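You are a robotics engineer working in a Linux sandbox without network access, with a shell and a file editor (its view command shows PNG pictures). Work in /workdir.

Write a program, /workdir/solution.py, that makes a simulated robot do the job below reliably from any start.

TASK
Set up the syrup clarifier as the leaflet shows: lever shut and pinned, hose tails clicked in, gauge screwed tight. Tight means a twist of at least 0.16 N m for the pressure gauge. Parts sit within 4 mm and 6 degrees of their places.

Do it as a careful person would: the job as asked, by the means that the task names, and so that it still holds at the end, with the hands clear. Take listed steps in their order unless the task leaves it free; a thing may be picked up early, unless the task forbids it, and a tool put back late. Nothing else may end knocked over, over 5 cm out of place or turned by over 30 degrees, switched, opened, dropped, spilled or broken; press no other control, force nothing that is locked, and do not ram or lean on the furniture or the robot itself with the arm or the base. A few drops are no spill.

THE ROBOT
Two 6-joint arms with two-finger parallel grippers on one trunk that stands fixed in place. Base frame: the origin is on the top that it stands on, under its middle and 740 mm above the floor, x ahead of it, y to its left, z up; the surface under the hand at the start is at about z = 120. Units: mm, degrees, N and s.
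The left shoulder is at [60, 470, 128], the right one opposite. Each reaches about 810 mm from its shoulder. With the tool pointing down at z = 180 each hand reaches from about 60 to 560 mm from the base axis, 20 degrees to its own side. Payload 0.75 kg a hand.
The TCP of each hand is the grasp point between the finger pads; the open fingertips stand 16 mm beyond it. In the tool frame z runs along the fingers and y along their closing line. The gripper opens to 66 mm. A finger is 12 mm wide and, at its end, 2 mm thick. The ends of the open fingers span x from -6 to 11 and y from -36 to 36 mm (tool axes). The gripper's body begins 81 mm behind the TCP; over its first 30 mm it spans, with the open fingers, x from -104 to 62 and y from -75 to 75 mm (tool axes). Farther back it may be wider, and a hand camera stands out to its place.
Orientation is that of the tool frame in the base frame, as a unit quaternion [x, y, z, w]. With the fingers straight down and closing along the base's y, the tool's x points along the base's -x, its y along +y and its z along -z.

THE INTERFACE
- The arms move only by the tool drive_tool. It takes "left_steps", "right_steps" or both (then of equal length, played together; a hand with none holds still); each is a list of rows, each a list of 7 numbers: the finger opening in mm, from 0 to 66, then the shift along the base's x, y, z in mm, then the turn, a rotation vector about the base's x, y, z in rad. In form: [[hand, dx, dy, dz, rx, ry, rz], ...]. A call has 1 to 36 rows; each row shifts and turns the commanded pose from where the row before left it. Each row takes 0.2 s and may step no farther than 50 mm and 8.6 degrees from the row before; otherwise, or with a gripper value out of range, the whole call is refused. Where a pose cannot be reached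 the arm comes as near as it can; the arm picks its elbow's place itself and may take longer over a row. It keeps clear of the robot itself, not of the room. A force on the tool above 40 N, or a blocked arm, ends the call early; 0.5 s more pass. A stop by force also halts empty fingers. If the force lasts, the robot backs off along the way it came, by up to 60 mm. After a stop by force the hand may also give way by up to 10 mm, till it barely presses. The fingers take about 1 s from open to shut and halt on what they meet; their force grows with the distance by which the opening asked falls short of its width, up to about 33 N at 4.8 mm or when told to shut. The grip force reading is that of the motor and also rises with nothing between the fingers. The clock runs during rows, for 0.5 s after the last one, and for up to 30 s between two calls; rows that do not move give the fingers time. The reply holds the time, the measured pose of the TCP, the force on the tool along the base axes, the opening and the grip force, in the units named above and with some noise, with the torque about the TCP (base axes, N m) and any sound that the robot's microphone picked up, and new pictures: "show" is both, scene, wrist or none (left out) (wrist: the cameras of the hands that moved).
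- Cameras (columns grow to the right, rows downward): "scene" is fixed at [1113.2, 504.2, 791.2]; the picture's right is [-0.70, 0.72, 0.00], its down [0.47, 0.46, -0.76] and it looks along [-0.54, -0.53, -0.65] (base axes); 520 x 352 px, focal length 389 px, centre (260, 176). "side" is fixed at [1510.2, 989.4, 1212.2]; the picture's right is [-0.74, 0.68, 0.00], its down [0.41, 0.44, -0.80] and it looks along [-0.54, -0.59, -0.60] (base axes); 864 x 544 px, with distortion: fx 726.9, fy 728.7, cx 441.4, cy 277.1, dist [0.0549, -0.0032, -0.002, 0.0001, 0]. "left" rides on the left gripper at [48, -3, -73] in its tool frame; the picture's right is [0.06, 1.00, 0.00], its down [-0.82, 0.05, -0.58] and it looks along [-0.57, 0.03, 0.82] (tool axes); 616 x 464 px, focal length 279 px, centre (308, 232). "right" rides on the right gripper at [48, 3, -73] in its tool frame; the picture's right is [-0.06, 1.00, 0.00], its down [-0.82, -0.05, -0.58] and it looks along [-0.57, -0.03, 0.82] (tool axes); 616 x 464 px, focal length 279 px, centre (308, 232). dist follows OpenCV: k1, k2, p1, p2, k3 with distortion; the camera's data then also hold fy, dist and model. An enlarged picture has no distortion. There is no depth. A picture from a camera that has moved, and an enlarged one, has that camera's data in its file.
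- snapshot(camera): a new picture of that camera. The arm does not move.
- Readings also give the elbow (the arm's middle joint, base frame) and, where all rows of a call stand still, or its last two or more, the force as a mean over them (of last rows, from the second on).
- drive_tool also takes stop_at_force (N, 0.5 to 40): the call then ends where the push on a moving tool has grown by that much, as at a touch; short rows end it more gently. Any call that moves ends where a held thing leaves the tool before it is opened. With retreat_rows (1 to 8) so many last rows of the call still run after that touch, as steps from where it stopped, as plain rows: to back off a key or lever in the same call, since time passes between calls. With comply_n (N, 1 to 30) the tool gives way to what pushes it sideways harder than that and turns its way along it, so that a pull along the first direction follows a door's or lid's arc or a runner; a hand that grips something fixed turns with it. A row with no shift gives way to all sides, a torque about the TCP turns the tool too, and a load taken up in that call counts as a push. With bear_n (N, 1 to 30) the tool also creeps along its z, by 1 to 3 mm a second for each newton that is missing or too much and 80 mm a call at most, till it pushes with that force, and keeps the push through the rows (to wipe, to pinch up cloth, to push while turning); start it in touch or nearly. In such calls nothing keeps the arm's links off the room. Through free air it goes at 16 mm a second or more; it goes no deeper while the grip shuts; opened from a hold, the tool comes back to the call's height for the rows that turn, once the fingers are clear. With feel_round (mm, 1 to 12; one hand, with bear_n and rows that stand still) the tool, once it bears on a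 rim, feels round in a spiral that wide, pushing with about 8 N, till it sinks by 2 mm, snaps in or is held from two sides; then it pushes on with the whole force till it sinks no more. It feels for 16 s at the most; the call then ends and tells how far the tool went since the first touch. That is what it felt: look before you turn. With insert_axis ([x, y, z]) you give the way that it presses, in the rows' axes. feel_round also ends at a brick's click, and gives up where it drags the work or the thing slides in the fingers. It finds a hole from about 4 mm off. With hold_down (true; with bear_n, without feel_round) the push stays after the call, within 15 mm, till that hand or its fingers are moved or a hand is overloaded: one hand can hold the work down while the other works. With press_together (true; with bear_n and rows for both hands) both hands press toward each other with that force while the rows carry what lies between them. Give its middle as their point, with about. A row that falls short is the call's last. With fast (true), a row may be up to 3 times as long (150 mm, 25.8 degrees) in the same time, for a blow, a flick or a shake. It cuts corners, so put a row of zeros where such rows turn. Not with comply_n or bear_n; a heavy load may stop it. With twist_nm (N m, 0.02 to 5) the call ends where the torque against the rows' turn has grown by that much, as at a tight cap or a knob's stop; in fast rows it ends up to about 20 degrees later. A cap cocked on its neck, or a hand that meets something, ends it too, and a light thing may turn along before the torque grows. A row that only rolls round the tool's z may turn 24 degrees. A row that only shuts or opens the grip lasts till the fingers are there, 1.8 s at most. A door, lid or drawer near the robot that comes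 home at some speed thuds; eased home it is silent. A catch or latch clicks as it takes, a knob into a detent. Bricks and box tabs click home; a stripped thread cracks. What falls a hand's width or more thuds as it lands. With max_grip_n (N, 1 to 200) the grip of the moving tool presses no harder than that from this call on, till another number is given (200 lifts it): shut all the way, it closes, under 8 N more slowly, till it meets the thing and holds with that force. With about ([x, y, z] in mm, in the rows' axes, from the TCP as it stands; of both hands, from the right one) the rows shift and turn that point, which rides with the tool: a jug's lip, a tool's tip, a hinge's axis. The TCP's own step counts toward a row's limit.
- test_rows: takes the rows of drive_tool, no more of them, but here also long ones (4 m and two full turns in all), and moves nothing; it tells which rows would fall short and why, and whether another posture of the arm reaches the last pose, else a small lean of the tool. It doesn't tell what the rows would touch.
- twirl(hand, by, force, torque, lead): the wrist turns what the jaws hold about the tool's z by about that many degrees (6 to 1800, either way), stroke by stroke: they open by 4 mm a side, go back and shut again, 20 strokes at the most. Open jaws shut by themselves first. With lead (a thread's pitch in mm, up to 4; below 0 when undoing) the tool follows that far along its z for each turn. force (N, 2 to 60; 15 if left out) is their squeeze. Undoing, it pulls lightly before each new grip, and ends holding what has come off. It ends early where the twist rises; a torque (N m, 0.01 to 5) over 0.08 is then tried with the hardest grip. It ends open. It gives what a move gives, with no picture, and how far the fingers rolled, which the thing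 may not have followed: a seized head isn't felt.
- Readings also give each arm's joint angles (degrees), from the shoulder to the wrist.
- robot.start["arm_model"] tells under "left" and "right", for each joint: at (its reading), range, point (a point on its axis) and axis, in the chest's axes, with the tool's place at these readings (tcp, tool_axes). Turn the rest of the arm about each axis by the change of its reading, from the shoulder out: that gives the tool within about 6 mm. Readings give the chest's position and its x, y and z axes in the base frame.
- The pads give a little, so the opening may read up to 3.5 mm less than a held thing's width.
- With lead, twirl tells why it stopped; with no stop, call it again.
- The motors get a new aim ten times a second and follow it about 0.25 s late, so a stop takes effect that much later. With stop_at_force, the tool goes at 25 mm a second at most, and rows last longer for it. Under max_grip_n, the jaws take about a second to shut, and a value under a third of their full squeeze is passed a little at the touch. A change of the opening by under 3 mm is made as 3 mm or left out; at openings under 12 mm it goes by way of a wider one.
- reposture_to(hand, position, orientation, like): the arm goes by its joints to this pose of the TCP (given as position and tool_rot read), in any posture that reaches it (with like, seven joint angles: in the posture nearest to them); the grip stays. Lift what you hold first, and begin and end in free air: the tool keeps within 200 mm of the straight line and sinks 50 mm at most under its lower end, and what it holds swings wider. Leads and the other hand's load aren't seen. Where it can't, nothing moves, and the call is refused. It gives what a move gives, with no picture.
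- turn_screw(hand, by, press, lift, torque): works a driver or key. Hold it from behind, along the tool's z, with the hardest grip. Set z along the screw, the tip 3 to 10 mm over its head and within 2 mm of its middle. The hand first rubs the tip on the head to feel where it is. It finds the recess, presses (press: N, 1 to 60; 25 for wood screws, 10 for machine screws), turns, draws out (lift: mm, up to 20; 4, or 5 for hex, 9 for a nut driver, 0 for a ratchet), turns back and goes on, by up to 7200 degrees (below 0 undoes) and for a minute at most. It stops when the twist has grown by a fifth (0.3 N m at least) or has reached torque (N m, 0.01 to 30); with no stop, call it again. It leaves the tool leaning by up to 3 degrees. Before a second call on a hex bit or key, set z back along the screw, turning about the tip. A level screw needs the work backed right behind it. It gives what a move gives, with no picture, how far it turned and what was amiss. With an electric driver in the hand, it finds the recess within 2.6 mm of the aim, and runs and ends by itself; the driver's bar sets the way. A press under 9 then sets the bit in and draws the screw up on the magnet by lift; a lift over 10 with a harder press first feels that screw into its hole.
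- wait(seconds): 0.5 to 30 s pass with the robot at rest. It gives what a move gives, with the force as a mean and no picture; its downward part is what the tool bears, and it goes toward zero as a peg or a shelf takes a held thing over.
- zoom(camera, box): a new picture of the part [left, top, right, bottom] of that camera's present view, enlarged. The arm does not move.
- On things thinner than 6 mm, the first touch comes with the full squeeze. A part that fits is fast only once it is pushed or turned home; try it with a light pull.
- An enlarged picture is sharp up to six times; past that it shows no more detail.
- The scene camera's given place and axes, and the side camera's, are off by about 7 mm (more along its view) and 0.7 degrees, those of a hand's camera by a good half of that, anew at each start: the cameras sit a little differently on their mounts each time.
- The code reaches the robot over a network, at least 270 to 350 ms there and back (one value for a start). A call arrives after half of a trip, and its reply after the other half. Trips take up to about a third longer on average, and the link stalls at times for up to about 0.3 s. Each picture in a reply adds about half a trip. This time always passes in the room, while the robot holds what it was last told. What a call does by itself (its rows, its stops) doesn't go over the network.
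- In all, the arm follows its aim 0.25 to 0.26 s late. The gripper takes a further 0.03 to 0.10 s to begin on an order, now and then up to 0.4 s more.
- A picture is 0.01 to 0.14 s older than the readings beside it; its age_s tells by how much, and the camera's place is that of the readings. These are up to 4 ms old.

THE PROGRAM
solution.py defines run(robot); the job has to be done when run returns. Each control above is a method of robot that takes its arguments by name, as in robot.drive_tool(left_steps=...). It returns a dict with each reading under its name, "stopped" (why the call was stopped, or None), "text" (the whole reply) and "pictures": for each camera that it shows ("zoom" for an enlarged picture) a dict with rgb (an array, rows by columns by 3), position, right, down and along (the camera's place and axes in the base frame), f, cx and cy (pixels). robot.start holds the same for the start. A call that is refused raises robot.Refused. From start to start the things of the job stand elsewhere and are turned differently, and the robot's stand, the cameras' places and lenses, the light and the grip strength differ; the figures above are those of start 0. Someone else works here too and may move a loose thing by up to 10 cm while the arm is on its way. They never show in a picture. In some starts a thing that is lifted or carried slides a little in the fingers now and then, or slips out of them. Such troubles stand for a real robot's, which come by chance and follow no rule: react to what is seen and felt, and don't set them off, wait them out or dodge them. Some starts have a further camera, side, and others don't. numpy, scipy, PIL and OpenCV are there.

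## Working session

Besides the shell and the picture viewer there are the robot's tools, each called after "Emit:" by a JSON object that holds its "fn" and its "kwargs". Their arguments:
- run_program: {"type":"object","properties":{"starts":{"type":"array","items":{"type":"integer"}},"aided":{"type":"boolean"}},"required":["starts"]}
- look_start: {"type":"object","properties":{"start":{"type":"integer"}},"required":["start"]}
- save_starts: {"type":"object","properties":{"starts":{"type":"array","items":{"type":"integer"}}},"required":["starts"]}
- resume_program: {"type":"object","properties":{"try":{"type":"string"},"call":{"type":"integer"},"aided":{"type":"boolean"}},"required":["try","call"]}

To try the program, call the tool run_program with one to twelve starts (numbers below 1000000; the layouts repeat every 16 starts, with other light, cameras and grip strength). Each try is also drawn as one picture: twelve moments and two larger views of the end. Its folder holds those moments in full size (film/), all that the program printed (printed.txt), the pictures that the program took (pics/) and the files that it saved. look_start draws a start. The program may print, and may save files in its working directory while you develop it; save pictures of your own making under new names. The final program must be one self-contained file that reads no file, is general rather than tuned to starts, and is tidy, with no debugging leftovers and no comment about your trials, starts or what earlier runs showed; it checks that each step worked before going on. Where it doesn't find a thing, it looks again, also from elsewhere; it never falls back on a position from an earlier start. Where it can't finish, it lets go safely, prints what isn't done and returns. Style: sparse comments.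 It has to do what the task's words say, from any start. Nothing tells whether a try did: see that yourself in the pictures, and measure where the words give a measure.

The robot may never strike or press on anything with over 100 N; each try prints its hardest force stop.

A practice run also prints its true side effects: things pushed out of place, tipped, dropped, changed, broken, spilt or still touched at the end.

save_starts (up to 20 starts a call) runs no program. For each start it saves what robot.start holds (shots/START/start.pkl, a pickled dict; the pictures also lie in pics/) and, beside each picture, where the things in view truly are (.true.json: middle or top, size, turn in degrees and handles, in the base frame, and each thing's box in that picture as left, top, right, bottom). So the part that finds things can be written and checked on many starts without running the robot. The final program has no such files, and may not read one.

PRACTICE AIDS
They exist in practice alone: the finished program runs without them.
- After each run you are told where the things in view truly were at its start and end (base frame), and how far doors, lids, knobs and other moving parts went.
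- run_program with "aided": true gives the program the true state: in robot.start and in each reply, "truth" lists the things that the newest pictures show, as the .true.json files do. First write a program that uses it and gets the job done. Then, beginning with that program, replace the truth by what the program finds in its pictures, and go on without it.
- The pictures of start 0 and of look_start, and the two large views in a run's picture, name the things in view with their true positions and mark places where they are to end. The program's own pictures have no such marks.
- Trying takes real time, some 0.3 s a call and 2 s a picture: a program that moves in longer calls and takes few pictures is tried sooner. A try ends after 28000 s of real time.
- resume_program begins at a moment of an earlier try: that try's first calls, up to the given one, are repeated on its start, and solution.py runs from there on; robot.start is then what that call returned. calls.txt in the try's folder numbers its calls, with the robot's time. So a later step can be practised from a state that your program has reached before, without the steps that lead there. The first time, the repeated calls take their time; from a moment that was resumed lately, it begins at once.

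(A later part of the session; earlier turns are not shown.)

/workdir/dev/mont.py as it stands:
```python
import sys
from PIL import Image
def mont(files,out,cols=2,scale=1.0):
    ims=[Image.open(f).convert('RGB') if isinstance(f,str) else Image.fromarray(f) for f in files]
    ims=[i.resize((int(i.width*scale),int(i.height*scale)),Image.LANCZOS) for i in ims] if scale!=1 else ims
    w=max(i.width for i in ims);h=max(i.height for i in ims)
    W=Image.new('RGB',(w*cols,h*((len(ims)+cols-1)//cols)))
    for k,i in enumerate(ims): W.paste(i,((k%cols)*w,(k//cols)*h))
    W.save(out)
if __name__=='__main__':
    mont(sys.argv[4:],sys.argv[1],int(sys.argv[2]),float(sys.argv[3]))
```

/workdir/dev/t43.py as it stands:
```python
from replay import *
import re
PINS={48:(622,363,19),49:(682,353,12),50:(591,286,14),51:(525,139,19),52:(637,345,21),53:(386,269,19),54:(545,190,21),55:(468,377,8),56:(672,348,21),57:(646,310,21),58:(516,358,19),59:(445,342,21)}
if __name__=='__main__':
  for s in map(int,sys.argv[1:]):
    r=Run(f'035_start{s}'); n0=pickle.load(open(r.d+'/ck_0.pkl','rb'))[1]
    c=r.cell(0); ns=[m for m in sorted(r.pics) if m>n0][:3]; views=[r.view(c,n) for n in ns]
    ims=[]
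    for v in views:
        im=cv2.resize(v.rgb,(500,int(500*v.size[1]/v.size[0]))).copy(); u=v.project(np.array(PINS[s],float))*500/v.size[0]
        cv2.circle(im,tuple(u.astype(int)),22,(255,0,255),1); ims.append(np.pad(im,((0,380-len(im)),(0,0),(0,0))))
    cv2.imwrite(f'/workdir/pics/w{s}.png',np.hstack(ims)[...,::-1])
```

View /workdir/pics/a.png

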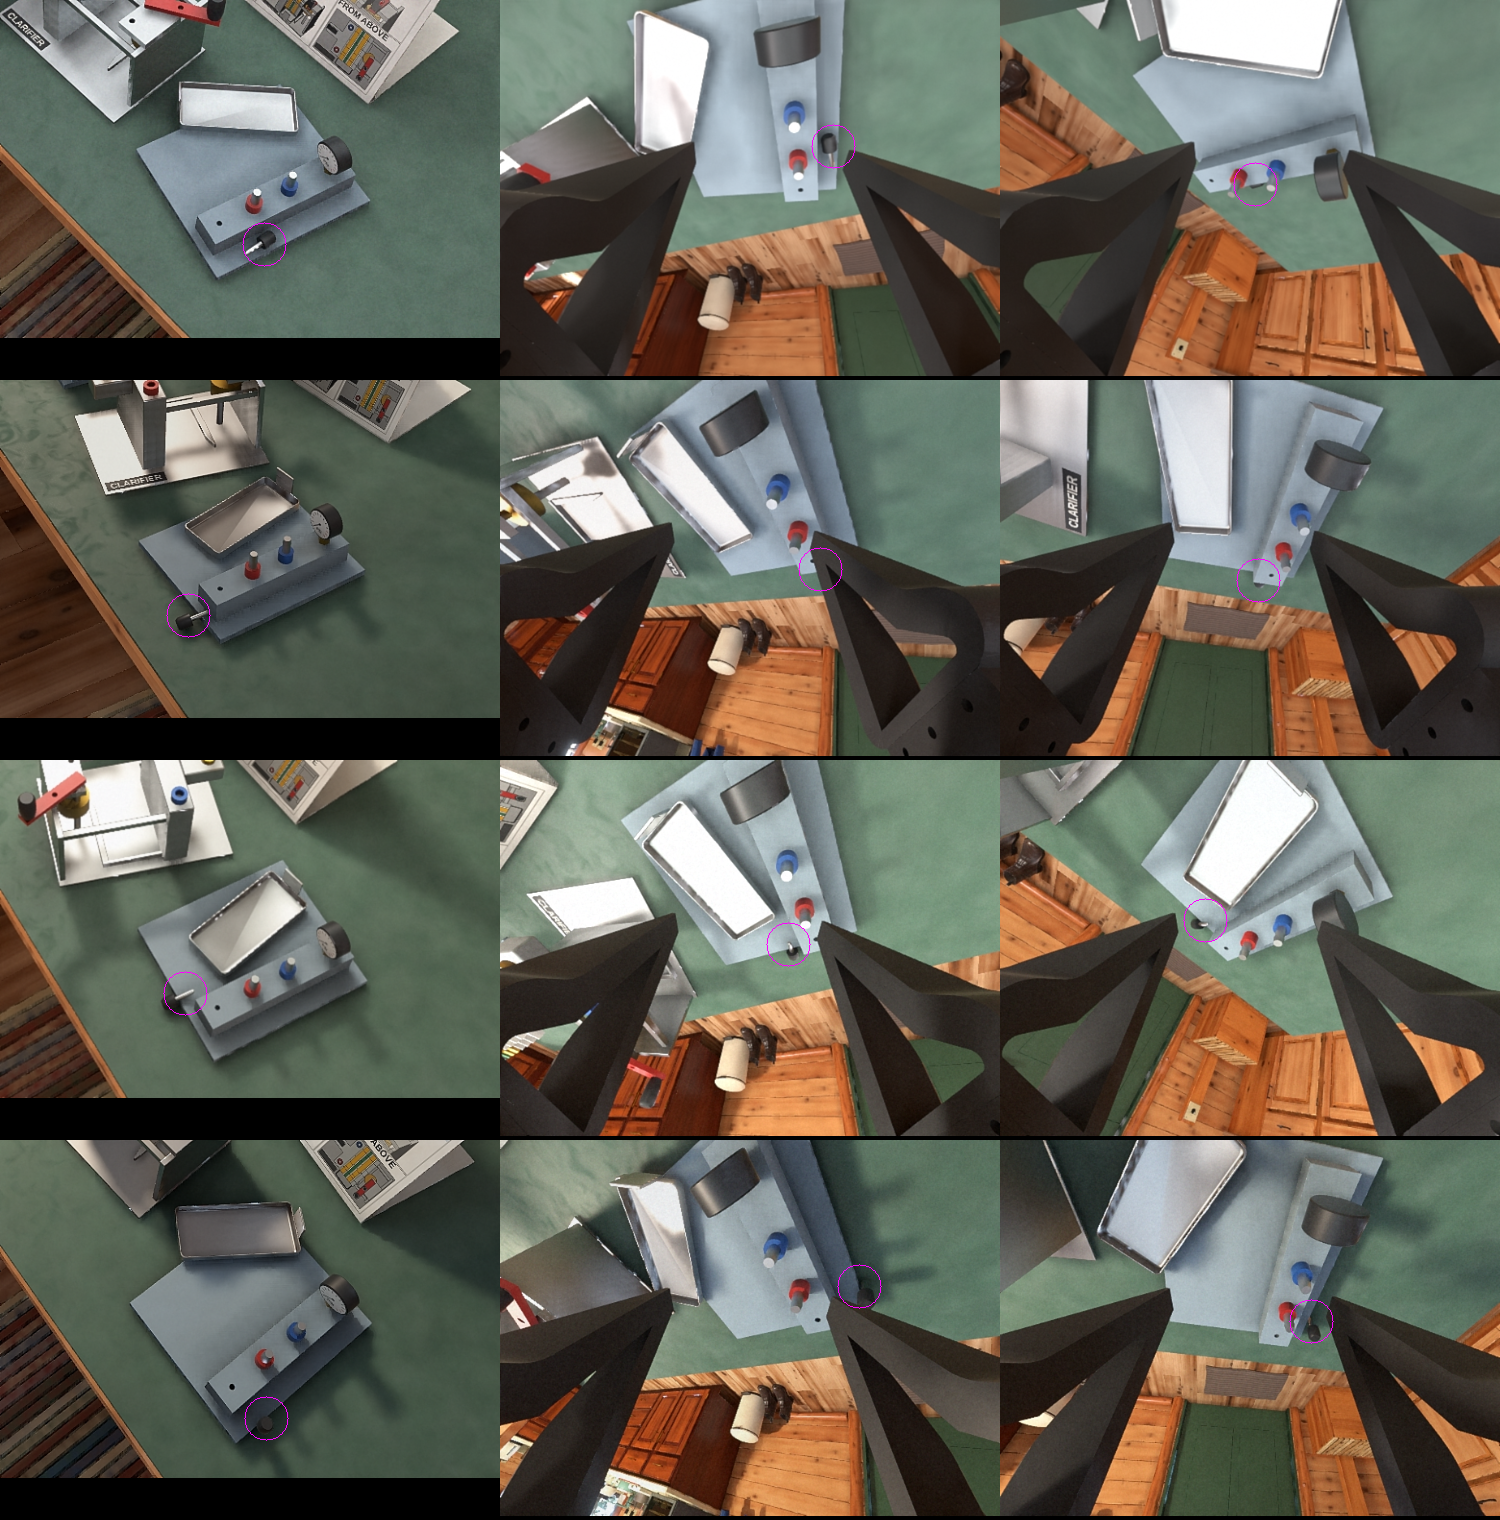

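```bash
cd /workdir/dev; python3 t45.py; for s in 48 49 52; do echo; echo == $s; grep -E "blobs|seek|TROUBLE|DONE|pan guess" ../runs/035_start$s/trace.txt | cut -c1-220 | head -24; done
```

```text
56 | 55 | 0.90 | [664. 353.  20.] | TRUE |  45  46  48 r 3.0 c0.80 |  59  58  56 r 2.2 c0.87
56 | 557 | 0.89 | [665. 352.  20.] | TRUE |  46  48  49 r 2.9 c0.81 |  55  54  53 r 2.6 c0.88
57 | 58 | 0.82 | [647. 305.  22.] | TRUE |  35  35  35 r 4.1 c0.78 |  49  51  52 r 2.5 c0.94
54 | 87 | 0.80 | [546. 184.  21.] | TRUE |  45  42  44 r 2.5 c0.92 |  41  38  40 r 2.2 c0.91
59 | 56 | 0.79 | [446. 339.  21.] | TRUE |  43  43  42 r 1.6 c0.78 |  69  73  72 r 0.9 c0.84
59 | 523 | 0.77 | [447. 338.  22.] | TRUE |  40  42  40 r 1.9 c0.78 |  69  75  74 r 1.0 c0.82
53 | 56 | 0.77 | [388. 265.  18.] | TRUE |  77  77  77 r 1.9 c0.74 |  74  73  73 r 2.1 c0.77
54 | 55 | 0.77 | [546. 183.  21.] | TRUE |  40  36  37 r 2.2 c0.98 |  42  38  40 r 2.2 c0.90
53 | 508 | 0.76 | [389. 265.  18.] | TRUE |  71  71  72 r 1.9 c0.80 |  77  77  77 r 1.9 c0.72
51 | 48 | 0.74 | [527. 140.  20.] | TRUE |  75  75  71 r 1.7 c0.79 |  59  58  56 r 2.3 c0.88
55 | 1119 | 0.73 | [466. 381.   8.] | TRUE |  86  87  86 r 1.0 c0.57 |  53  53  50 r 2.0 c0.75
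50 | 57 | 0.73 | [601. 286.  14.] | TRUE |  35  36  36 r 2.8 c0.96 |  42  42  41 r 2.9 c0.84
51 | 80 | 0.71 | [527. 140.  19.] | TRUE |  71  71  68 r 1.7 c0.83 |  58  58  55 r 2.4 c0.87
57 | 549 | 0.70 | [648. 304.  22.] | TRUE |  36  39  40 r 3.9 c0.84 |  52  54  55 r 2.3 c0.89
50 | 554 | 0.70 | [602. 285.  14.] | TRUE |  41  41  40 r 3.0 c0.96 |  39  40  38 r 2.9 c0.80
51 | 569 | 0.70 | [617. 431.   7.] |      |  93  93  86 r 1.3 c0.46 |  84  79  74 r 1.4 c0.53
50 | 578 | 0.69 | [564. 474.   8.] |      |  92  93  90 r 1.2 c0.46 | 104 105  99 r 1.1 c0.31
54 | 554 | 0.69 | [529. 525.   9.] |      | 106  98 100 r 1.0 c0.27 | 105  96  96 r 1.1 c0.25
55 | 59 | 0.68 | [466. 381.   8.] | TRUE |  87  86  85 r 1.0 c0.55 |  57  56  55 r 1.8 c0.69
52 | 95 | 0.68 | [646. 346.  21.] | TRUE |  40  40  38 r 1.4 c0.87 |  64  62  62 r 1.2 c0.93
58 | 525 | 0.67 | [513. 359.  21.] | TRUE |  60  61  61 r 1.2 c0.74 |  30  31  30 r 2.6 c0.90
58 | 550 | 0.66 | [550. 401.   9.] |      |  95  96  96 r 1.2 c0.44 |  93  92  92 r 1.3 c0.49
58 | 53 | 0.61 | [513. 359.  19.] | TRUE |  62  61  62 r 1.2 c0.72 |  67  67  68 r 1.0 c0.81
49 | 718 | 0.60 | [357. 143.  48.] |      | 220 215 212 r 0.6 c0.08 | 218 210 208 r 0.6 c0.08
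49 | 718 | 0.54 | [513.  22.  54.] |      | 158 133 117 r 1.0 c0.00 | 157 132 115 r 1.0 c0.00
49 | 106 | 0.54 | [607. 121.  12.] |      | 126 123 122 r 0.5 c0.31 | 120 114 116 r 0.6 c0.30
55 | 59 | 0.54 | [588. 199.  30.] |      | 166 156 151 r 0.7 c0.00 | 185 169 164 r 0.3 c0.00
52 | 54 | 0.51 | [539.  87.   6.] |      |  89  89  93 r 0.6 c0.35 |  85  81  84 r 0.6 c0.46
52 | 54 | 0.50 | [541.  94.  11.] |      |  85  84  90 r 0.7 c0.43 |  82  79  84 r 0.7 c0.50
54 | 554 | 0.48 | [687. 368.  20.] |      | 133 121  90 r 0.6 c0.13 |    hidden          
49 | 106 | 0.47 | [526. -16.   9.] |      | 143 144 152 r 0.6 c0.00 |  76  72  75 r 1.1 c0.74
49 | 718 | 0.46 | [493.  73.  12.] |      | 128 129 127 r 0.5 c0.12 | 130 132 136 r 0.4 c0.13
50 | 57 | 0.45 | [600. 285.  13.] | TRUE |  34  35  34 r 2.8 c0.95 |  39  40  40 r 3.0 c0.84
52 | 54 | 0.42 | [563.  99.  17.] |      |  94  97 103 r 0.7 c0.30 |  91  94 100 r 0.8 c0.38
52 | 85 | 0.42 | [567.  68.  10.] |      | 198 184 182 r 0.5 c0.00 | 380 381 381 r 0.2 c0.00
55 | 55 | 0.41 | [594. 141.  11.] |      | 168 163 162 r 0.8 c0.05 | 131 130 127 r 1.0 c0.09
58 | 525 | 0.40 | [473. 151.  13.] |      |  76  90  79 r 0.9 c0.54 |  86 105  91 r 1.1 c0.36
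49 | 106 | 0.38 | [521. -18.  12.] |      | 155 153 159 r 0.6 c0.00 | 106 104 109 r 0.8 c0.22
49 | 732 | 0.38 | [323.  79.  13.] |      |    hidden           |    hidden          
59 | 56 | 0.37 | [445. 375.  36.] |      |  99 118 121 r 0.7 c0.43 | 140 162 170 r 0.6 c0.18
54 | 554 | 0.36 | [721. 386.  16.] |      |  68  42  33 r 0.9 c0.87 |    hidden          
49 | 56 | 0.36 | [454. 253.  33.] |      |  81  90  95 r 1.0 c0.46 | 208 207 220 r 0.6 c0.02
55 | 1119 | 0.36 | [448. 368.  12.] | TRUE |  69  81  72 r 1.0 c0.58 |  81  99  87 r 1.0 c0.40
51 | 48 | 0.36 | [594. 102.  28.] |      | 137 131 129 r 0.7 c0.03 | 144 134 128 r 0.7 c0.00
49 | 102 | 0.35 | [473. 362.  56.] |      | 169 182 193 r 0.6 c0.00 | 144 165 180 r 0.5 c0.02
54 | 87 | 0.35 | [530. 109.  11.] |      |    hidden           |    hidden          
59 | 523 | 0.35 | [445. 374.  38.] |      |  99 120 120 r 0.7 c0.42 | 160 191 210 r 0.6 c0.11
53 | 56 | 0.34 | [498. 257.  24.] |      | 118 122 128 r 0.6 c0.00 | 124 133 139 r 0.8 c0.01
53 | 508 | 0.34 | [420. 130.  13.] |      |  73  79  74 r 0.9 c0.45 |    hidden          
49 | 732 | 0.33 | [363.  97.  17.] |      |    hidden           |    hidden          
54 | 55 | 0.33 | [445. 149.  13.] |      |  72  71  64 r 0.6 c0.84 |  81  83  80 r 0.8 c0.63

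== 48
DONE 0 finding the press, the rack and the tray 44 147.0
blobs pin (np.float32(0.8153112), array([516., 130.,   9.])) (np.float32(0.774755), array([610., 356.,  20.])) (np.float32(0.6437355), array([560., 150.,  48.]))
pan guess 0.69 [503.55 215.62  10.16]
seek pan 0.6 [504.18 214.64  31.37] 43.71 0.67
DONE 1 clearing the table 78 224.0
DONE 2 bringing the press within reach 96 267.4
seek pan 0.61 [469.34 515.46  21.13] 140.88 1.17
DONE 3 sliding the drip pan in 137 360.0
DONE 4 hanging the plates 437 841.3
DONE 5 shutting the lever 501 971.7
blobs pin (np.float32(0.8382426), array([496.,  56.,  33.])) (np.float32(0.80897915), array([502.,   0.,   9.])) (np.float32(0.8037301), array([520.,  22.,  48.]))
TROUBLE pinning the lever Trouble('the left hand finds no place to look from') 507 
blobs pin (np.float32(0.8510163), array([498.,  54.,  33.])) (np.float32(0.8240862), array([514.,  14.,  33.])) (np.float32(0.7891233), array([496.,  84.,  48.]))
TROUBLE pinning the lever Trouble('the left hand finds no place to look from') 518 
blobs pin (np.float32(0.8257291), array([498.,  54.,  33.])) (np.float32(0.7916052), array([514.,  10.,  33.])) (np.float32(0.7719295), array([498.,  84.,  48.]))
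TROUBLE pinning the lever Trouble('the left hand finds no place to look from') 529 
blobs pin (np.float32(0.832293), array([498.,  52.,  33.])) (np.float32(0.8054341), array([514.,   8.,  33.])) (np.float32(0.77537143), array([502.,  78.,  48.]))
TROUBLE pinning the lever Trouble('the left hand finds no place to look from') 540 
blobs pin (np.float32(0.8216215), array([498.,  52.,  33.])) (np.float32(0.8184581), array([522.,  18.,  48.])) (np.float32(0.7921468), array([502.,   0.,   9.]))
TROUBLE pinning the lever Trouble('the left hand finds no place to look from') 551 
blobs pin (np.float32(0.83085215), array([498.,  52.,  33.])) (np.float32(0.8080614), array([516.,   8.,  33.])) (np.float32(0.7759145), array([504.,  76.,  48.]))
TROUBLE pinning the lever Trouble('the left hand finds no place to look from') 562 

== 49
DONE 0 finding the press, the rack and the tray 47 162.1
blobs pin (np.float32(0.6420057), array([468., 192.,  33.])) (np.float32(0.6267737), array([468., 166.,   9.])) (np.float32(0.5749803), array([486., 366.,  48.]))
seek pin 0.49 [489.86 209.06  15.81] -176.65 72.03
pan guess 0.74 [531.9  240.94   5.71]
seek pan 0.62 [533.71 245.98  31.48] -78.66 1.2
DONE 1 clearing the table 87 250.2
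seek pin 0.18 [449.22 210.42   8.23] -174.98 97.93
blobs pin (np.float32(0.5676785), array([458., 176.,  48.])) (np.float32(0.5104298), array([424., 116.,   9.])) (np.float32(0.49393904), array([444., 234.,  20.]))
seek pin 0.23 [454.7  155.78  15.09] 168.05 70.55
seek pin 0.29 [452.26 136.05  11.1 ] -17.36 92.54
blobs pin (np.float32(0.5777617), array([486., 366.,  48.])) (np.float32(0.5715196), array([582., 102.,  48.])) (np.float32(0.5548582), array([696., 358.,   9.]))
seek pin 0.43 [473.76 360.11  54.59] 6.96 92.16
blobs pin (np.float32(0.5102933), array([480., 358.,  48.])) (np.float32(0.47567338), array([670., 264.,  48.])) (np.float32(0.43572634), array([456., 400.,   9.]))
seek pin 0.39 [473.07 362.57  56.83] 6.62 91.63
seek pin 0.35 [671.97 282.83  18.74] 125.04 85.89
seek pin 0.46 [595.59 128.06  24.68] -4.94 99.89
blobs pin (np.float32(0.63383377), array([516.,   2.,  20.])) (np.float32(0.58629435), array([516., -24.,   9.])) (np.float32(0.55251706), array([582., 110.,  20.]))
seek pin 0.4 [521.1  -17.66  12.22] 4.04 110.44
seek pin 0.44 [524.44 -25.49   6.52] 10.03 81.82
TROUBLE bringing the press within reach Trouble('the left hand finds no place to look from') 106 
DONE 2 bringing the press within reach 148 422.0
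seek pan 0.65 [445.08 490.04  20.16] 137.96 0.94
DONE 3 sliding the drip pan in 190 509.1
TROUBLE hanging the plates Trouble('the pad 2 does not go between the rails') 346 

== 52
DONE 0 finding the press, the rack and the tray 45 144.6
blobs pin (np.float32(0.8299689), array([560.,  80.,   9.])) (np.float32(0.8135237), array([652., 350.,  20.])) (np.float32(0.6637271), array([454., 224.,   9.]))
seek pin 0.53 [546.66 101.14  13.62] 115.51 111.82
pan guess 0.63 [516.64 162.43  11.46]
pan guess 0.57 [605.95 308.91   1.83]
pan guess 0.4 [715.61 214.94   7.36]
seek pan 0.6 [515.76 162.76  31.34] -122.68 1.19
DONE 1 clearing the table 81 230.1
seek pin 0.4 [567.39  68.48  11.06] 172.62 98.3
blobs pin (np.float32(0.5862369), array([552.,  80.,   9.])) (np.float32(0.57330835), array([482.,  84.,  20.])) (np.float32(0.5582414), array([540., 102.,  33.]))
seek pin 0.42 [567.29  67.77  10.35] 171.89 98.44
seek pin 0.3 [484.18  77.93  13.14] 3.93 109.03
blobs pin (np.float32(0.8041052), array([652., 350.,  20.])) (np.float32(0.64154184), array([502., 414.,   9.])) (np.float32(0.6343563), array([614., 354.,  48.]))
seek pin 0.68 [646.53 346.5   21.63] 45.29 0.17
DONE 2 bringing the press within reach 135 371.2
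seek pan 0.67 [418.96 392.31  22.23] 121.98 0.35
TROUBLE sliding the drip pan in Trouble('the pan is not where it should be') 168 
seek pan 0.0 [574.68  80.98  26.05] 122.68 5.27
pan guess 0.66 [606.59 308.57  -0.16]
pan guess 0.39 [716.45 215.85   7.05]
seek pan 0.0 [598.88 309.06  19.79] 89.68 1.67
seek pan 0.0 [712.28 211.89  23.74] -179.59 6.56
pan guess 0.72 [328.91 180.05   9.9 ]
TROUBLE sliding the drip pan in Trouble('the left hand finds no place to look from') 198 
```

```bash
cd /workdir/runs; for s in $(seq 48 59); do echo "== $s: $(grep -c '^find' 035_start$s/trace.txt) finds; $(grep -E 'TROUBLE' 035_start$s/trace.txt | sed 's/TROUBLE //; s/Trouble//' | cut -c1-110 | uniq | head -7 | tr '\n' ';')"; done; grep -h SAYS 035_start*/trace.txt | sed 's/ *call [0-9]* //' | sed 's/[0-9.]\+/N/g' | sort | uniq -c | sort -rn | head -20
```

```text
== 48: 3 finds; pinning the lever ('the left hand finds no place to look from') 507 ;pinning the lever ('the left hand finds no place to look from') 518 ;pinning the lever ('the left hand finds no place to look from') 529 ;pinning the lever ('the left hand finds no place to look from') 540 ;pinning the lever ('the left hand finds no place to look from') 551 ;pinning the lever ('the left hand finds no place to look from') 562 ;
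== 49: 3 finds; bringing the press within reach ('the left hand finds no place to look from') 106 ;hanging the plates ('the pad 2 does not go between the rails') 346 ;pinning the lever ('the left hand finds no place to look from') 692 ;pinning the lever ('the left hand finds no place to look from') 703 ;pinning the lever ('the pin is not where it should be') 720 ;pinning the lever ('the left hand finds no place to look from') 738 ;pinning the lever ('the left hand finds no place to look from') 749 ;
== 50: 13 finds; clicking the red tail in ('the red does not go into its seat') 753 ;clicking the red tail in ('the rack is not to be seen') 771 ;clicking the red tail in ('the rack is not to be seen') 776 ;clicking the red tail in ('the rack is not to be seen') 781 ;clicking the red tail in ('the rack is not to be seen') 786 ;clicking the red tail in ('the rack is not to be seen') 791 ;
== 51: 3 finds; 
== 52: 3 finds; sliding the drip pan in ('the pan is not where it should be') 168 ;sliding the drip pan in ('the left hand finds no place to look from') 198 ;sliding the drip pan in ('the pan is not to be found') 242 ;sliding the drip pan in ('the left hand finds no place to look from') 267 ;sliding the drip pan in ('the pan is not to be found') 310 ;sliding the drip pan in ('the pan is not to be found') 353 ;
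== 53: 3 finds; clicking the red tail in ('the red is not home') 686 ;setting the gauge in ('the gauge is not where it should be') 869 ;setting the gauge in ('the left hand finds no place to look from') 894 ;setting the gauge in ('the left arm was stopped on its way: stopped in row 2 (left hand): the arm was blocked;;setting the gauge in ('the left hand finds no place to look from') 922 ;setting the gauge in ('the left arm was stopped on its way: stopped in row 2 (left hand): the arm was blocked;;setting the gauge in ('the left hand finds no place to look from') 969 ;
== 54: 3 finds; clicking the blue tail in ('the blue does not go into its seat') 802 ;
== 55: 3 finds; hanging the plates ('the frame 4 does not go between the rails') 286 ;hanging the plates ('the frame 4 does not go between the rails') 405 ;hanging the plates ('the frame 4 does not go between the rails') 522 ;hanging the plates ('the frame 4 does not go between the rails') 642 ;hanging the plates ('the frame 4 does not go between the rails') 759 ;
== 56: 3 finds; setting the gauge in ('the gauge is not where it should be') 820 ;
== 57: 3 finds; 
== 58: 3 finds; clicking the blue tail in ('the blue is not home') 841 ;
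== 59: 3 finds; setting the gauge in ('the gauge is not where it should be') 743 ;setting the gauge in ('the left hand finds no grip on the gauge') 776 ;setting the gauge in ('the left hand finds no place to look from') 782 ;setting the gauge in ('the left hand finds no place to look from') 833 ;setting the gauge in ('the left hand finds no place to look from') 848 ;setting the gauge in ('the left hand finds no grip on the gauge') 867 ;
     16 SAYS heard: snap
      2 SAYS heard: pop
      1 SAYS the right upper arm leant on something, up to N N
```

```bash
cd /workdir/runs; for s in $(seq 48 59); do echo "== $s"; grep -E '^observe .* True ' 035_start$s/trace.txt | awk '{n=split($0,a,"["); gsub("]","",a[2]); split(a[2],b," "); d=sqrt(b[1]^2+b[2]^2); if (d>9 && $6>0.55) print NR, $0}' | cut -c1-120 | tail -n +4 | head -8; done
```

```text
== 48
== 49
== 50
== 51
== 52
== 53
== 54
== 55
22 observe tray scene True 9.29 0.79 [-18.98  -0.51  -2.63  -0.45  -0.08  -0.42]
== 56
== 57
== 58
== 59
```

```bash
cd /workdir/runs; n=$(grep -n "TROUBLE hanging" 035_start55/trace.txt | head -1 | cut -d: -f1); sed -n "$((n-75)),$((n))p" 035_start55/trace.txt | cut -c1-170; ls 035_start55/*.png | grep -E "frame_4|pad_3" | head -30 | xargs -n1 basename | tr '\n' ' '
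```

```text
     lower [-11.58  -6.88  47.43] -0.52 [-2.5 -4.5 -0.5]
     lower [-5.91 -5.91 35.11] 0.05 [-2.9 -5.6 -2.5]
     lower [-4.02 -2.39 21.58] -0.39 [-3.9 -6.9 -3.2]
     lower [-2.23 -0.83  8.88] 0.11 [-4.3 -6.4 -1.9]
     lower [-0.76 -0.7  -0.1 ] -0.06 [-4.6 -7.1 -2. ]
     lower [-0.09  1.33 22.71] 3.04 [1.1 2.  1.2]
     lower [ 0.16  1.46 14.91] 2.64 [0.6 0.  2.7]
     lower [-0.18  0.92  7.03] 2.11 [1.3 2.4 1.5]
     lower [0.26 1.05 3.02] 3.01 [-0.5 -0.3  4.7]
hung pad 3 2.5 1 3.02 [ 0.84 -0.68  2.02 -0.01 -0.15  0.04]
observe press left False 2.66 0.87 [-0.11  0.12 -0.08 -0.14  0.24  0.02]
refit pad 3 0.89 [ 0.97 -0.32  0.13 -0.03 -0.31  0.22]
plan frame 4 1.15 tilts 52.5 53.02 grip [ -0.   -22.44  21.02] [ 0.   -0.79 -0.61] to [485.14  10.69 159.6 ]
   travel right False [ 0.6  -0.11  3.32]
observe rack right False 5.79 0.91 [ 0.26  0.26  0.37 -0.04 -0.01 -0.01]
refit frame 4 0.99 [-0.01 -0.43  0.14 -0.11 -0.01 -0.02]
take frame 4 15.0 16 [-2.14  0.39 -1.26 -0.16 -0.21 -0.05]
   travel right False [-1.84 -1.15 -1.42]
observe press left False 2.66 0.84 [-0.04 -0.01  0.26 -0.08  0.28  0.01]
refit frame 4 0.95 [ 0.67 -0.8   0.31 -0.2  -0.29 -0.2 ]
     lower [-51.79 -23.8   89.41] 0.59 [-3.9 -5.4 -1.8]
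     lower [-41.97 -18.21  83.11] 0.72 [-2.8 -6.3 -2.3]
     lower [-31.87 -12.46  76.73] 0.75 [-3.7 -5.9 -2.7]
     lower [-21.3   -9.19  68.73] -0.8 [-3.8 -5.2 -2.1]
     lower [-14.48  -6.53  61.32] 0.53 [-3.  -6.6 -3.1]
     lower [-11.67  -4.84  49.72] 0.16 [-3.8 -6.3 -2.2]
     lower [-8.12 -2.52 38.76] 0.45 [-3.7 -6.7 -2.3]
     lower [-4.92 -1.36 27.5 ] 0.6 [-4.5 -7.1 -2.6]
     lower [-2.66 -0.78 16.36] 0.99 [-4.8 -6.7 -1.8]
     lower [-1.58  0.19  4.02] 0.17 [-4.4 -5.8 -1.2]
     lower [-1.08  0.73  1.15] 1.14 [-4.8 -6.8 -2.1]
  shoved [ 1.27 -1.07 -1.23  0.09 -0.55 -0.43] [ 4.1  9.2 -1.2]
     lower [-0.09  1.78 22.71] 3.26 [-0.3  0.7  0.8]
     lower [-0.56  1.79 15.76] 3.65 [0.3 1.2 1.2]
     lower [0.09 1.9  8.57] 3.82 [0.2 1.2 0.6]
     lower [-0.31  2.13  7.51] 7.72 [-3.1 -3.9  5.3]
hung frame 4 12.5 1 7.51 [ 2.06 -0.63  6.51 -0.54  0.18  0.14]
observe press left False 2.65 0.8 [-0.15 -0.23 -0.22 -0.14  0.13 -0.08]
refit frame 4 0.93 [ 0.56 -0.99 -0.64 -1.8  -0.18 -0.17]
     lower [-53.   -23.58  89.01] 0.22 [-2.5 -4.9 -2.8]
     lower [-42.06 -19.44  82.36] 0.02 [-2.8 -5.1 -1.9]
     lower [-31.3  -14.55  75.98] 0.04 [-3.  -5.8 -2.6]
     lower [-21.42 -10.14  69.38] -0.06 [-3.3 -6.2 -2.6]
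     lower [-15.24  -6.2   60.98] 0.19 [-4.1 -6.5 -2.1]
     lower [-10.61  -4.93  49.84] 0.28 [-4.3 -6.2 -2.2]
     lower [-6.85 -3.76 39.07] 0.85 [-4.1 -6.1 -2.2]
     lower [-3.85 -2.39 26.96] 0.12 [-4.6 -6.2 -1.8]
     lower [-2.53 -1.66 16.28] 0.97 [-4.1 -6.3 -2.2]
     lower [-0.83 -1.1   4.53] 0.82 [-4.1 -6.2 -2.7]
     lower [-0.04 -1.56  2.56] 2.69 [-3.8 -4.9 -2.5]
  shoved [ 1.3   0.3  -0.99 -0.24 -0.46 -0.39] [ 5.3 12.  -0.7]
     lower [ 0.63  1.39 22.75] 3.34 [1.5 2.2 1.3]
     lower [ 0.58  1.4  15.35] 3.3 [-0.9 -0.9  0.8]
     lower [0.17 1.41 8.91] 4.2 [0.7 1.1 2.2]
     lower [0.48 1.97 6.08] 6.31 [-1.4  0.2  7.8]
hung frame 4 12.5 1 6.08 [ 1.58 -1.27  5.08 -0.6   0.03  0.12]
observe press left False 2.65 0.83 [-0.06 -0.06 -0.19 -0.13  0.12 -0.  ]
refit frame 4 0.96 [ 0.33 -0.41 -0.87 -1.64  0.01 -0.09]
     lower [-51.92 -23.45  89.32] 0.42 [-3.1 -4.9 -2. ]
     lower [-42.61 -19.36  83.6 ] 1.2 [-2.8 -6.3 -3.2]
     lower [-32.51 -16.03  75.82] -0.21 [-4.1 -4.6 -3.3]
     lower [-21.78 -10.58  69.22] -0.29 [-5.  -6.1 -3.7]
     lower [-14.77  -7.4   61.34] 0.42 [-3.6 -6.4 -2.7]
     lower [-11.21  -5.44  49.96] 0.39 [-4.4 -6.8 -2.8]
     lower [-8.32 -4.14 38.81] 0.45 [-5.1 -6.8 -2.8]
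     lower [-5.3  -1.59 27.61] 0.7 [-3.9 -5.3 -1.6]
     lower [-2.99 -1.31 16.71] 1.3 [-3.7 -5.9 -1.1]
     lower [-1.14 -0.83  4.87] 0.97 [-4.2 -6.4 -1.9]
     lower [ 0.24 -0.11  2.1 ] 2.05 [-5.2 -6.8 -2.3]
  shoved [ 1.23 -0.47  0.41  0.35 -0.83 -0.47] [ 3.   8.5 -0.8]
     lower [ 0.27  1.77 24.9 ] 5.38 [1.3 2.4 0.8]
     lower [ 0.2   1.32 16.94] 4.85 [0.8 1.6 0.5]
     lower [0.68 2.07 8.65] 3.91 [0.4 0.7 1. ]
     lower [1.01 2.13 6.04] 6.32 [0.6 1.9 3.8]
hung frame 4 12.5 1 6.04 [ 1.5  -1.81  5.04 -0.74 -0.28 -0.19]
TROUBLE hanging the plates Trouble('the frame 4 does not go between the rails') 286 
frame_4a210.png frame_4a236.png frame_4a262.png frame_4a328.png frame_4a354.png frame_4a380.png frame_4a446.png frame_4a472.png frame_4a498.png frame_4a565.png frame_4a591.png frame_4a617.png frame_4a683.png frame_4a708.png frame_4a734.png frame_4a801.png frame_4b825.png pad_3a176.png pad_3b197.png takeframe_4199.png takeframe_4316.png takeframe_4435.png takeframe_4553.png takeframe_4672.png takeframe_4789.png takepad_3166.png 
```

```bash
cd /workdir/runs; n=$(grep -n "TROUBLE hanging" 035_start49/trace.txt | head -1 | cut -d: -f1); sed -n "$((n-75)),$((n))p" 035_start49/trace.txt | cut -c1-120 | grep -v -E "lower \[.* [2-9][0-9]\.[0-9 ]+\]"; grep -h "^hung" 035_start*/trace.txt | awk '{print $2,$4,$5,$6}' | awk '{s[$1]=s[$1]" "$3"/"$4} END{for(k in s) print k,s[k]}'; grep -B12 -A6 "leant" 035_start57/trace.txt | cut -c1-140
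```

```text
     lower [-2.45 -1.57 19.36] 4.09 [-0.9 -3.1 -0.8]
     lower [ 0.23 -0.26  7.37] 3.65 [-2.2 -2.7  0.8]
     lower [0.65 0.26 1.89] 1.95 [-3.7 -7.2 -2.2]
  shoved [ 1.22  0.06 -0.07  0.15 -0.46  0.04] [ 4.  10.5 -1.7]
     lower [ 0.51  1.1  14.57] 2.34 [ 0.  -1.2  0. ]
     lower [0.34 1.17 8.56] 3.68 [0.2 1.  1.7]
     lower [0.74 1.32 5.32] 5.45 [-2.   1.6  5.3]
hung frame 4 12.5 1 5.32 [ 0.98 -1.15  4.32 -0.29 -0.15 -0.15]
observe press left False 2.68 0.76 [-0.22 -0.27 -0.54 -0.21  0.19 -0.01]
refit frame 4 0.9 [ 2.49 -0.85 -0.06  0.02 -0.39  0.15]
plan pad 2 0.54 tilts 37.5 38.02 grip [-0.    2.96 23.32] [ 0.   -0.61 -0.79] to [407.53  19.77 159.6 ]
   travel right False [-1.98  1.72 -2.07]
observe rack right False 4.83 0.86 [-0.03 -0.09  0.25 -0.03  0.    0.02]
refit pad 2 0.86 [-0.02 -0.06  0.04 -0.05 -0.07  0.06]
take pad 2 2.7 4 [-2.18  0.17 -0.16 -0.23 -0.35 -0.05]
   travel right False [-1.64  2.08 -3.13]
observe press left False 2.68 0.81 [ 0.15  0.11  0.25 -0.09  0.2   0.  ]
refit pad 2 0.77 [ 0.64  0.86 -0.58  1.31 -0.45 -0.19]
     lower [-0.4  -0.15  7.31] -1.47 [-2.7 -5.2 -0.4]
     lower [ 1.22  0.61 -1.53] -1.53 [-2.8 -5.6 -0.6]
  shoved [ 0.82 -1.29 -1.21 -0.05  0.01  0.08] [ 3.8 10.   1.7]
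     lower [ 1.65  1.68 19.26] -0.38 [0.2 2.7 1.5]
     lower [ 1.61  1.87 13.33] 1.05 [-1.  1.  2.]
     lower [2.4  2.81 9.13] 4.2 [1.5 2.6 7. ]
     lower [2.35 3.38 9.03] 9.0 [-2.4 -0.3 12.7]
hung pad 2 22.5 1 9.03 [ 2.37 -3.37  8.03 -1.19 -0.11  0.1 ]
observe press left False 2.68 0.78 [-0.28 -0.23 -0.39 -0.16  0.13  0.02]
refit pad 2 0.51 [ 0.25  0.71 -1.17 -1.95 -0.05 -0.1 ]
     lower [-0.58 -1.02 10.49] 1.71 [-3.6 -6.9 -2.8]
     lower [ 1.87 -0.15  1.1 ] 1.1 [-5.  -6.3 -1.3]
  shoved [ 1.33 -1.78  0.45 -0.   -0.29 -0.01] [ 3.1 10.5  0.8]
     lower [ 1.3   2.01 18.63] -1.01 [2.9 5.1 2.8]
     lower [ 1.34  2.55 13.5 ] 1.22 [-1.5 -2.3  1.5]
     lower [1.62 2.12 8.  ] 3.09 [-1.4  1.1  3.4]
     lower [1.02 3.52 7.97] 7.97 [-5.2 -1.  11.3]
hung pad 2 22.5 1 7.97 [ 2.95 -2.17  6.97 -0.88 -0.46 -0.02]
observe press left False 2.68 0.78 [-0.18 -0.17 -0.35 -0.16  0.13  0.02]
refit pad 2 0.95 [ 0.46 -0.55 -4.6  -1.55 -0.28 -0.06]
     lower [-0.87 -2.93  9.44] 0.66 [-3.4 -7.2 -2.1]
     lower [ 0.29 -2.44 -0.26] -0.25 [-3.4 -6.1 -2.4]
  shoved [-0.49  1.59  0.92  0.09 -0.33 -0.33] [-0.5  3.1 -2.8]
     lower [-1.11  1.15 12.  ] -0.28 [1.6 5.  1.9]
     lower [-1.21  1.15  9.21] 4.3 [-0.1  1.3  3.1]
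hung pad 2 22.5 1 9.21 [ 1.5   0.74  8.21 -0.32 -0.49 -0.  ]
TROUBLE hanging the plates Trouble('the pad 2 does not go between the rails') 346 
end  1/2.11 4/3.5 1/1.43 1/5.6 1/0.36 1/3.57 4/1.08 1/1.85 1/3.45 1/2.53 4/4.26
ribbed  1/2.08 1/2.48 1/2.34 1/3.26 1/2.84 1/5.61 1/3.98 1/2.19 1/3.64 1/2.7 1/2.58
pad  1/2.84 1/2.27 4/3.78 1/3.32 1/2.45 1/9.03 1/7.97 1/9.21 1/2.02 4/4.14 1/3.16 1/3.77 1/3.03 1/3.36 1/2.52 1/2.73 1/2.49 1/2.83 1/4.06 1/0.91 1/2.46 4/2.66 1/2.33 1/3.51 1/2.56 1/2.84 1/3.11 1/3.02 1/3.1 1/3.11 1/3.13 1/2.59 1/2.01 1/3.05 1/1.75 1/2.58 1/2.72 1/2.96 1/3.3 1/4.0 1/3.23 4/0.79 1/3.52 1/3.24 1/4.8 1/4.05 1/3.18
frame  4/4.11 7/2.78 1/5.32 7/10.01 7/4.94 1/5.98 7/2.2 1/3.62 1/4.98 1/3.37 4/3.75 7/0.35 1/6.59 1/3.4 1/7.51 1/6.08 1/6.04 1/9.12 1/9.27 1/9.32 1/8.99 1/8.67 1/14.5 1/7.47 1/7.67 1/6.28 1/8.86 1/8.74 1/9.36 7/4.76 1/3.43 1/4.12 1/2.88 1/1.96 1/4.2 1/2.77 1/1.86 1/2.54 1/4.0
refit end 7 0.9 [-0.42 -0.2   3.2  -0.1  -0.18  0.17]
     lower [-53.78 -20.61  86.21] -2.67 [-2.4 -7.5 -6.4]
     lower [-43.61 -17.34  80.08] -2.34 [-3.3 -6.7 -6.9]
     lower [-33.66 -14.29  73.15] -2.8 [-2.2 -6.2 -5.8]
     lower [-23.15  -9.55  67.06] -2.44 [-4.1 -7.4 -6.9]
     lower [-16.55  -6.48  58.51] -2.33 [-4.1 -8.1 -6.9]
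     lower [-11.93  -5.44  47.62] -0.34 [-1.1 -6.1 -4.8]
     lower [-6.34 -4.76 33.35] -1.73 [-1.4 -3.9 -3.2]
     lower [-3.7  -3.24 20.29] -1.69 [-4.8 -9.1 -6.8]
     lower [-1.56 -2.44  8.12] -0.68 [-2.  -5.1 -4.3]
     lower [-0.09 -1.82 -1.73] -1.72 [-4.5 -9.1 -6.5]
  shoved [ 1.2   1.   -6.98  0.39  0.16 -0.16] [ 5.  11.2 -4.6]
   call 468 SAYS the right upper arm leant on something, up to 4 N
     lower [ 0.64 -2.05 17.88] -1.74 [ 4.1  7.  -4.2]
     lower [ 0.81 -1.27  8.37] -3.88 [ 6.2 10.5 -2.6]
     lower [ 0.45 -1.06  3.85] -1.06 [ 6.2 10.3  0.8]
     lower [ 0.98 -0.59  3.45] 3.43 [5.  9.8 2.7]
hung end 7 76.5 1 3.45 [-0.88 -0.72  2.45 -0.27  0.44 -0.12]
observe press left False 2.56 0.69 [-0.13 -0.05 -0.39 -0.08 -0.13 -0.01]
```

```bash
cd /workdir/runs; grep -E "^ *(seat |refit red|tip|lower|TROUBLE|take red|plan red)" 035_start50/trace.txt | awk '/plan red/{f=1} f' | head -70 | cut -c1-110; ls 035_start50/red*.png | xargs -n1 basename | tr '\n' ' '
```

```text
plan red 0.38 tilts 50.0 50.0 grip [ 6.84 -1.21 18.89] [-0.75  0.13 -0.64] to [492.71 -21.34 142.  ]
plan red 0.38 tilts 50.0 50.0 grip [ 6.84 -1.21 18.89] [-0.75  0.13 -0.64] to [492.71 -21.34 142.  ]
refit red 0.87 [ 0.04  0.05 -0.07 -0.05  0.15  0.  ]
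take red 17.5 19 [0.86 0.29 1.37 0.23 0.23 0.15]
   seat left 0.51 [ 1.51 -2.36  0.28 -0.13 -0.01  0.99]
   seat right 0.52 [-1.32  2.26  0.31  0.07  0.39 -0.2 ]
refit red 0.28 [ 0.95 -0.25 -0.77  0.21  0.37 -0.09]
refit red 0.49 [ 0.94 -0.28 -2.27  0.48 -1.16  0.98]
   seat left 0.49 [ 2.79 -1.81  0.83 -0.07 -0.22  0.56]
   seat right 0.48 [-0.84  2.21  0.27  0.09  0.3  -0.14]
refit red 0.67 [ 0.3  -0.54  0.79 -0.73  1.06  0.11]
  tip [-1.19 -0.56  5.19] 1.73
   seat left 0.52 [ 2.93 -1.91  0.79 -0.08 -0.22  0.5 ]
   seat right 0.49 [-1.1   2.24  0.47  0.08  0.34 -0.18]
refit red 0.59 [ 0.47 -0.13 -0.56 -0.54 -0.28 -0.22]
  tip [-0.62 -1.66  2.34] 0.64
   seat left 0.5 [ 2.02 -2.09  0.36 -0.13 -0.06  0.8 ]
   seat right 0.47 [-1.26  2.1   0.51  0.06  0.32 -0.13]
refit red 0.49 [-0.47 -0.18  0.17  1.1   0.4   0.08]
refit red 0.54 [-1.71  0.35 -0.2   0.21  0.27 -0.93]
  tip [-2.74  0.65  4.15] 1.31
   seat left 0.51 [ 2.64 -1.93  0.77 -0.02 -0.19  0.51]
   seat right 0.45 [-0.47  1.73  0.08  0.11  0.23 -0.02]
refit red 0.49 [-0.42  0.48  0.63 -0.48  0.41  0.09]
refit red 0.48 [-0.11  0.01  0.    0.03  0.15  0.18]
  tip [-1.22  0.32  5.65] 1.11
   seat left 0.51 [ 2.86 -2.13  0.86 -0.04 -0.24  0.5 ]
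   seat right 0.47 [-1.19  2.2   0.53  0.09  0.29 -0.15]
refit red 0.5 [ 0.12  0.38 -0.48  0.11 -0.2  -0.07]
refit red 0.51 [-0.02  0.06 -0.    0.11  0.01 -0.17]
  tip [0.14 0.45 0.63] 0.5
     lower [ 0.2  -0.97 11.45] -0.15 [ 2.1 -0.7  3. ]
     lower [ 0.82 -1.13 11.31] 2.56 [ 2.3 -1.2  4.1]
     lower [ 1.21 -1.59 10.02] 4.13 [ 3.1 -3.3  3.9]
   seat left 0.49 [ 2.65 -2.22  0.46 -0.13 -0.29  0.82]
   seat right 0.46 [-1.1   2.12  0.48  0.04  0.27 -0.19]
refit red 0.45 [-0.23  0.32  0.74 -0.34  0.72  0.03]
refit red 0.51 [-0.75  0.33  0.25  0.78  3.04  0.5 ]
   seat left 0.46 [ 2.52 -2.03  1.14 -0.08 -0.14  0.54]
   seat right 0.47 [-0.76  2.03  0.19  0.04  0.27 -0.15]
refit red 0.5 [ 0.64 -0.89 -0.62  0.23  0.12  0.03]
  tip [-0.32 -1.43  2.34] 0.21
   seat left 0.48 [ 2.28 -1.88  0.65 -0.01 -0.17  0.49]
   seat right 0.48 [-1.1   2.07  0.31  0.03  0.32 -0.15]
refit red 0.5 [ 0.19  0.23 -0.02 -0.02  0.41  0.03]
  tip [ 0.55 -0.01  2.42] 0.35
     lower [-0.32  1.02 14.26] 1.03 [ 2.  -1.3  1.4]
     lower [-0.37  0.35 12.63] 2.2 [ 0.8 -0.4  1.8]
     lower [ 0.12  0.07 12.27] 4.63 [-3.1  1.9  2.4]
   seat left 0.42 [ 2.36 -1.52  1.28  0.08 -0.07  0.14]
   seat right 0.48 [-0.98  2.12  0.24  0.1   0.32 -0.15]
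refit red 0.62 [ 1.13 -0.66  0.34 -0.43 -0.58  0.26]
   seat left 0.47 [ 1.16 -3.77  0.21 -0.08 -0.31  0.33]
   seat right 0.46 [-0.52  1.77 -0.03  0.05  0.23 -0.06]
refit red 0.52 [-1.56  0.3  -0.18 -0.22  0.23 -0.01]
  tip [1.05 1.92 4.87] 0.44
   seat left 0.49 [ 2.32 -1.83  1.1  -0.01 -0.19  0.57]
   seat right 0.48 [-0.6   1.91  0.    0.07  0.24 -0.09]
refit red 0.59 [ 0.53  0.32 -0.04  0.66  0.35  0.  ]
  tip [-1.71 -0.48  1.65] 0.53
   seat left 0.5 [ 2.54 -1.95  0.93 -0.07 -0.22  0.66]
   seat right 0.48 [-0.53  1.86  0.06  0.05  0.23 -0.13]
refit red 0.61 [ 1.01 -0.88 -0.07 -0.58 -0.64  0.35]
  tip [1.11 0.09 4.67] 0.66
   seat left 0.48 [ 2.63 -2.02  1.04 -0.12 -0.3   0.71]
   seat right 0.48 [-0.95  2.12  0.33  0.05  0.29 -0.11]
refit red 0.59 [0.41 0.33 0.55 0.01 0.03 0.24]
  tip [0.47 1.39 4.07] 0.35
   seat left 0.49 [ 2.31 -1.74  0.84 -0.03 -0.13  0.48]
   seat right 0.45 [-0.7   2.15  0.16  0.07  0.21 -0.09]
red669left.png red669right.png red675left.png red675right.png red681left.png red681right.png red687left.png red687right.png red693left.png red693right.png red699left.png red699right.png red705left.png red705right.png red711left.png red711right.png red717left.png red717right.png red723left.png red723right.png red729left.png red729right.png red732left.png red732right.png red738left.png red738right.png red744left.png red744right.png red750left.png red750right.png 
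```

```bash
cd /workdir/runs/035_start50; python3 ../../dev/mont.py /workdir/pics/a.png 2 1.2 red693left.png red693right.png red711left.png red711right.png
```

```text
(no output)
```

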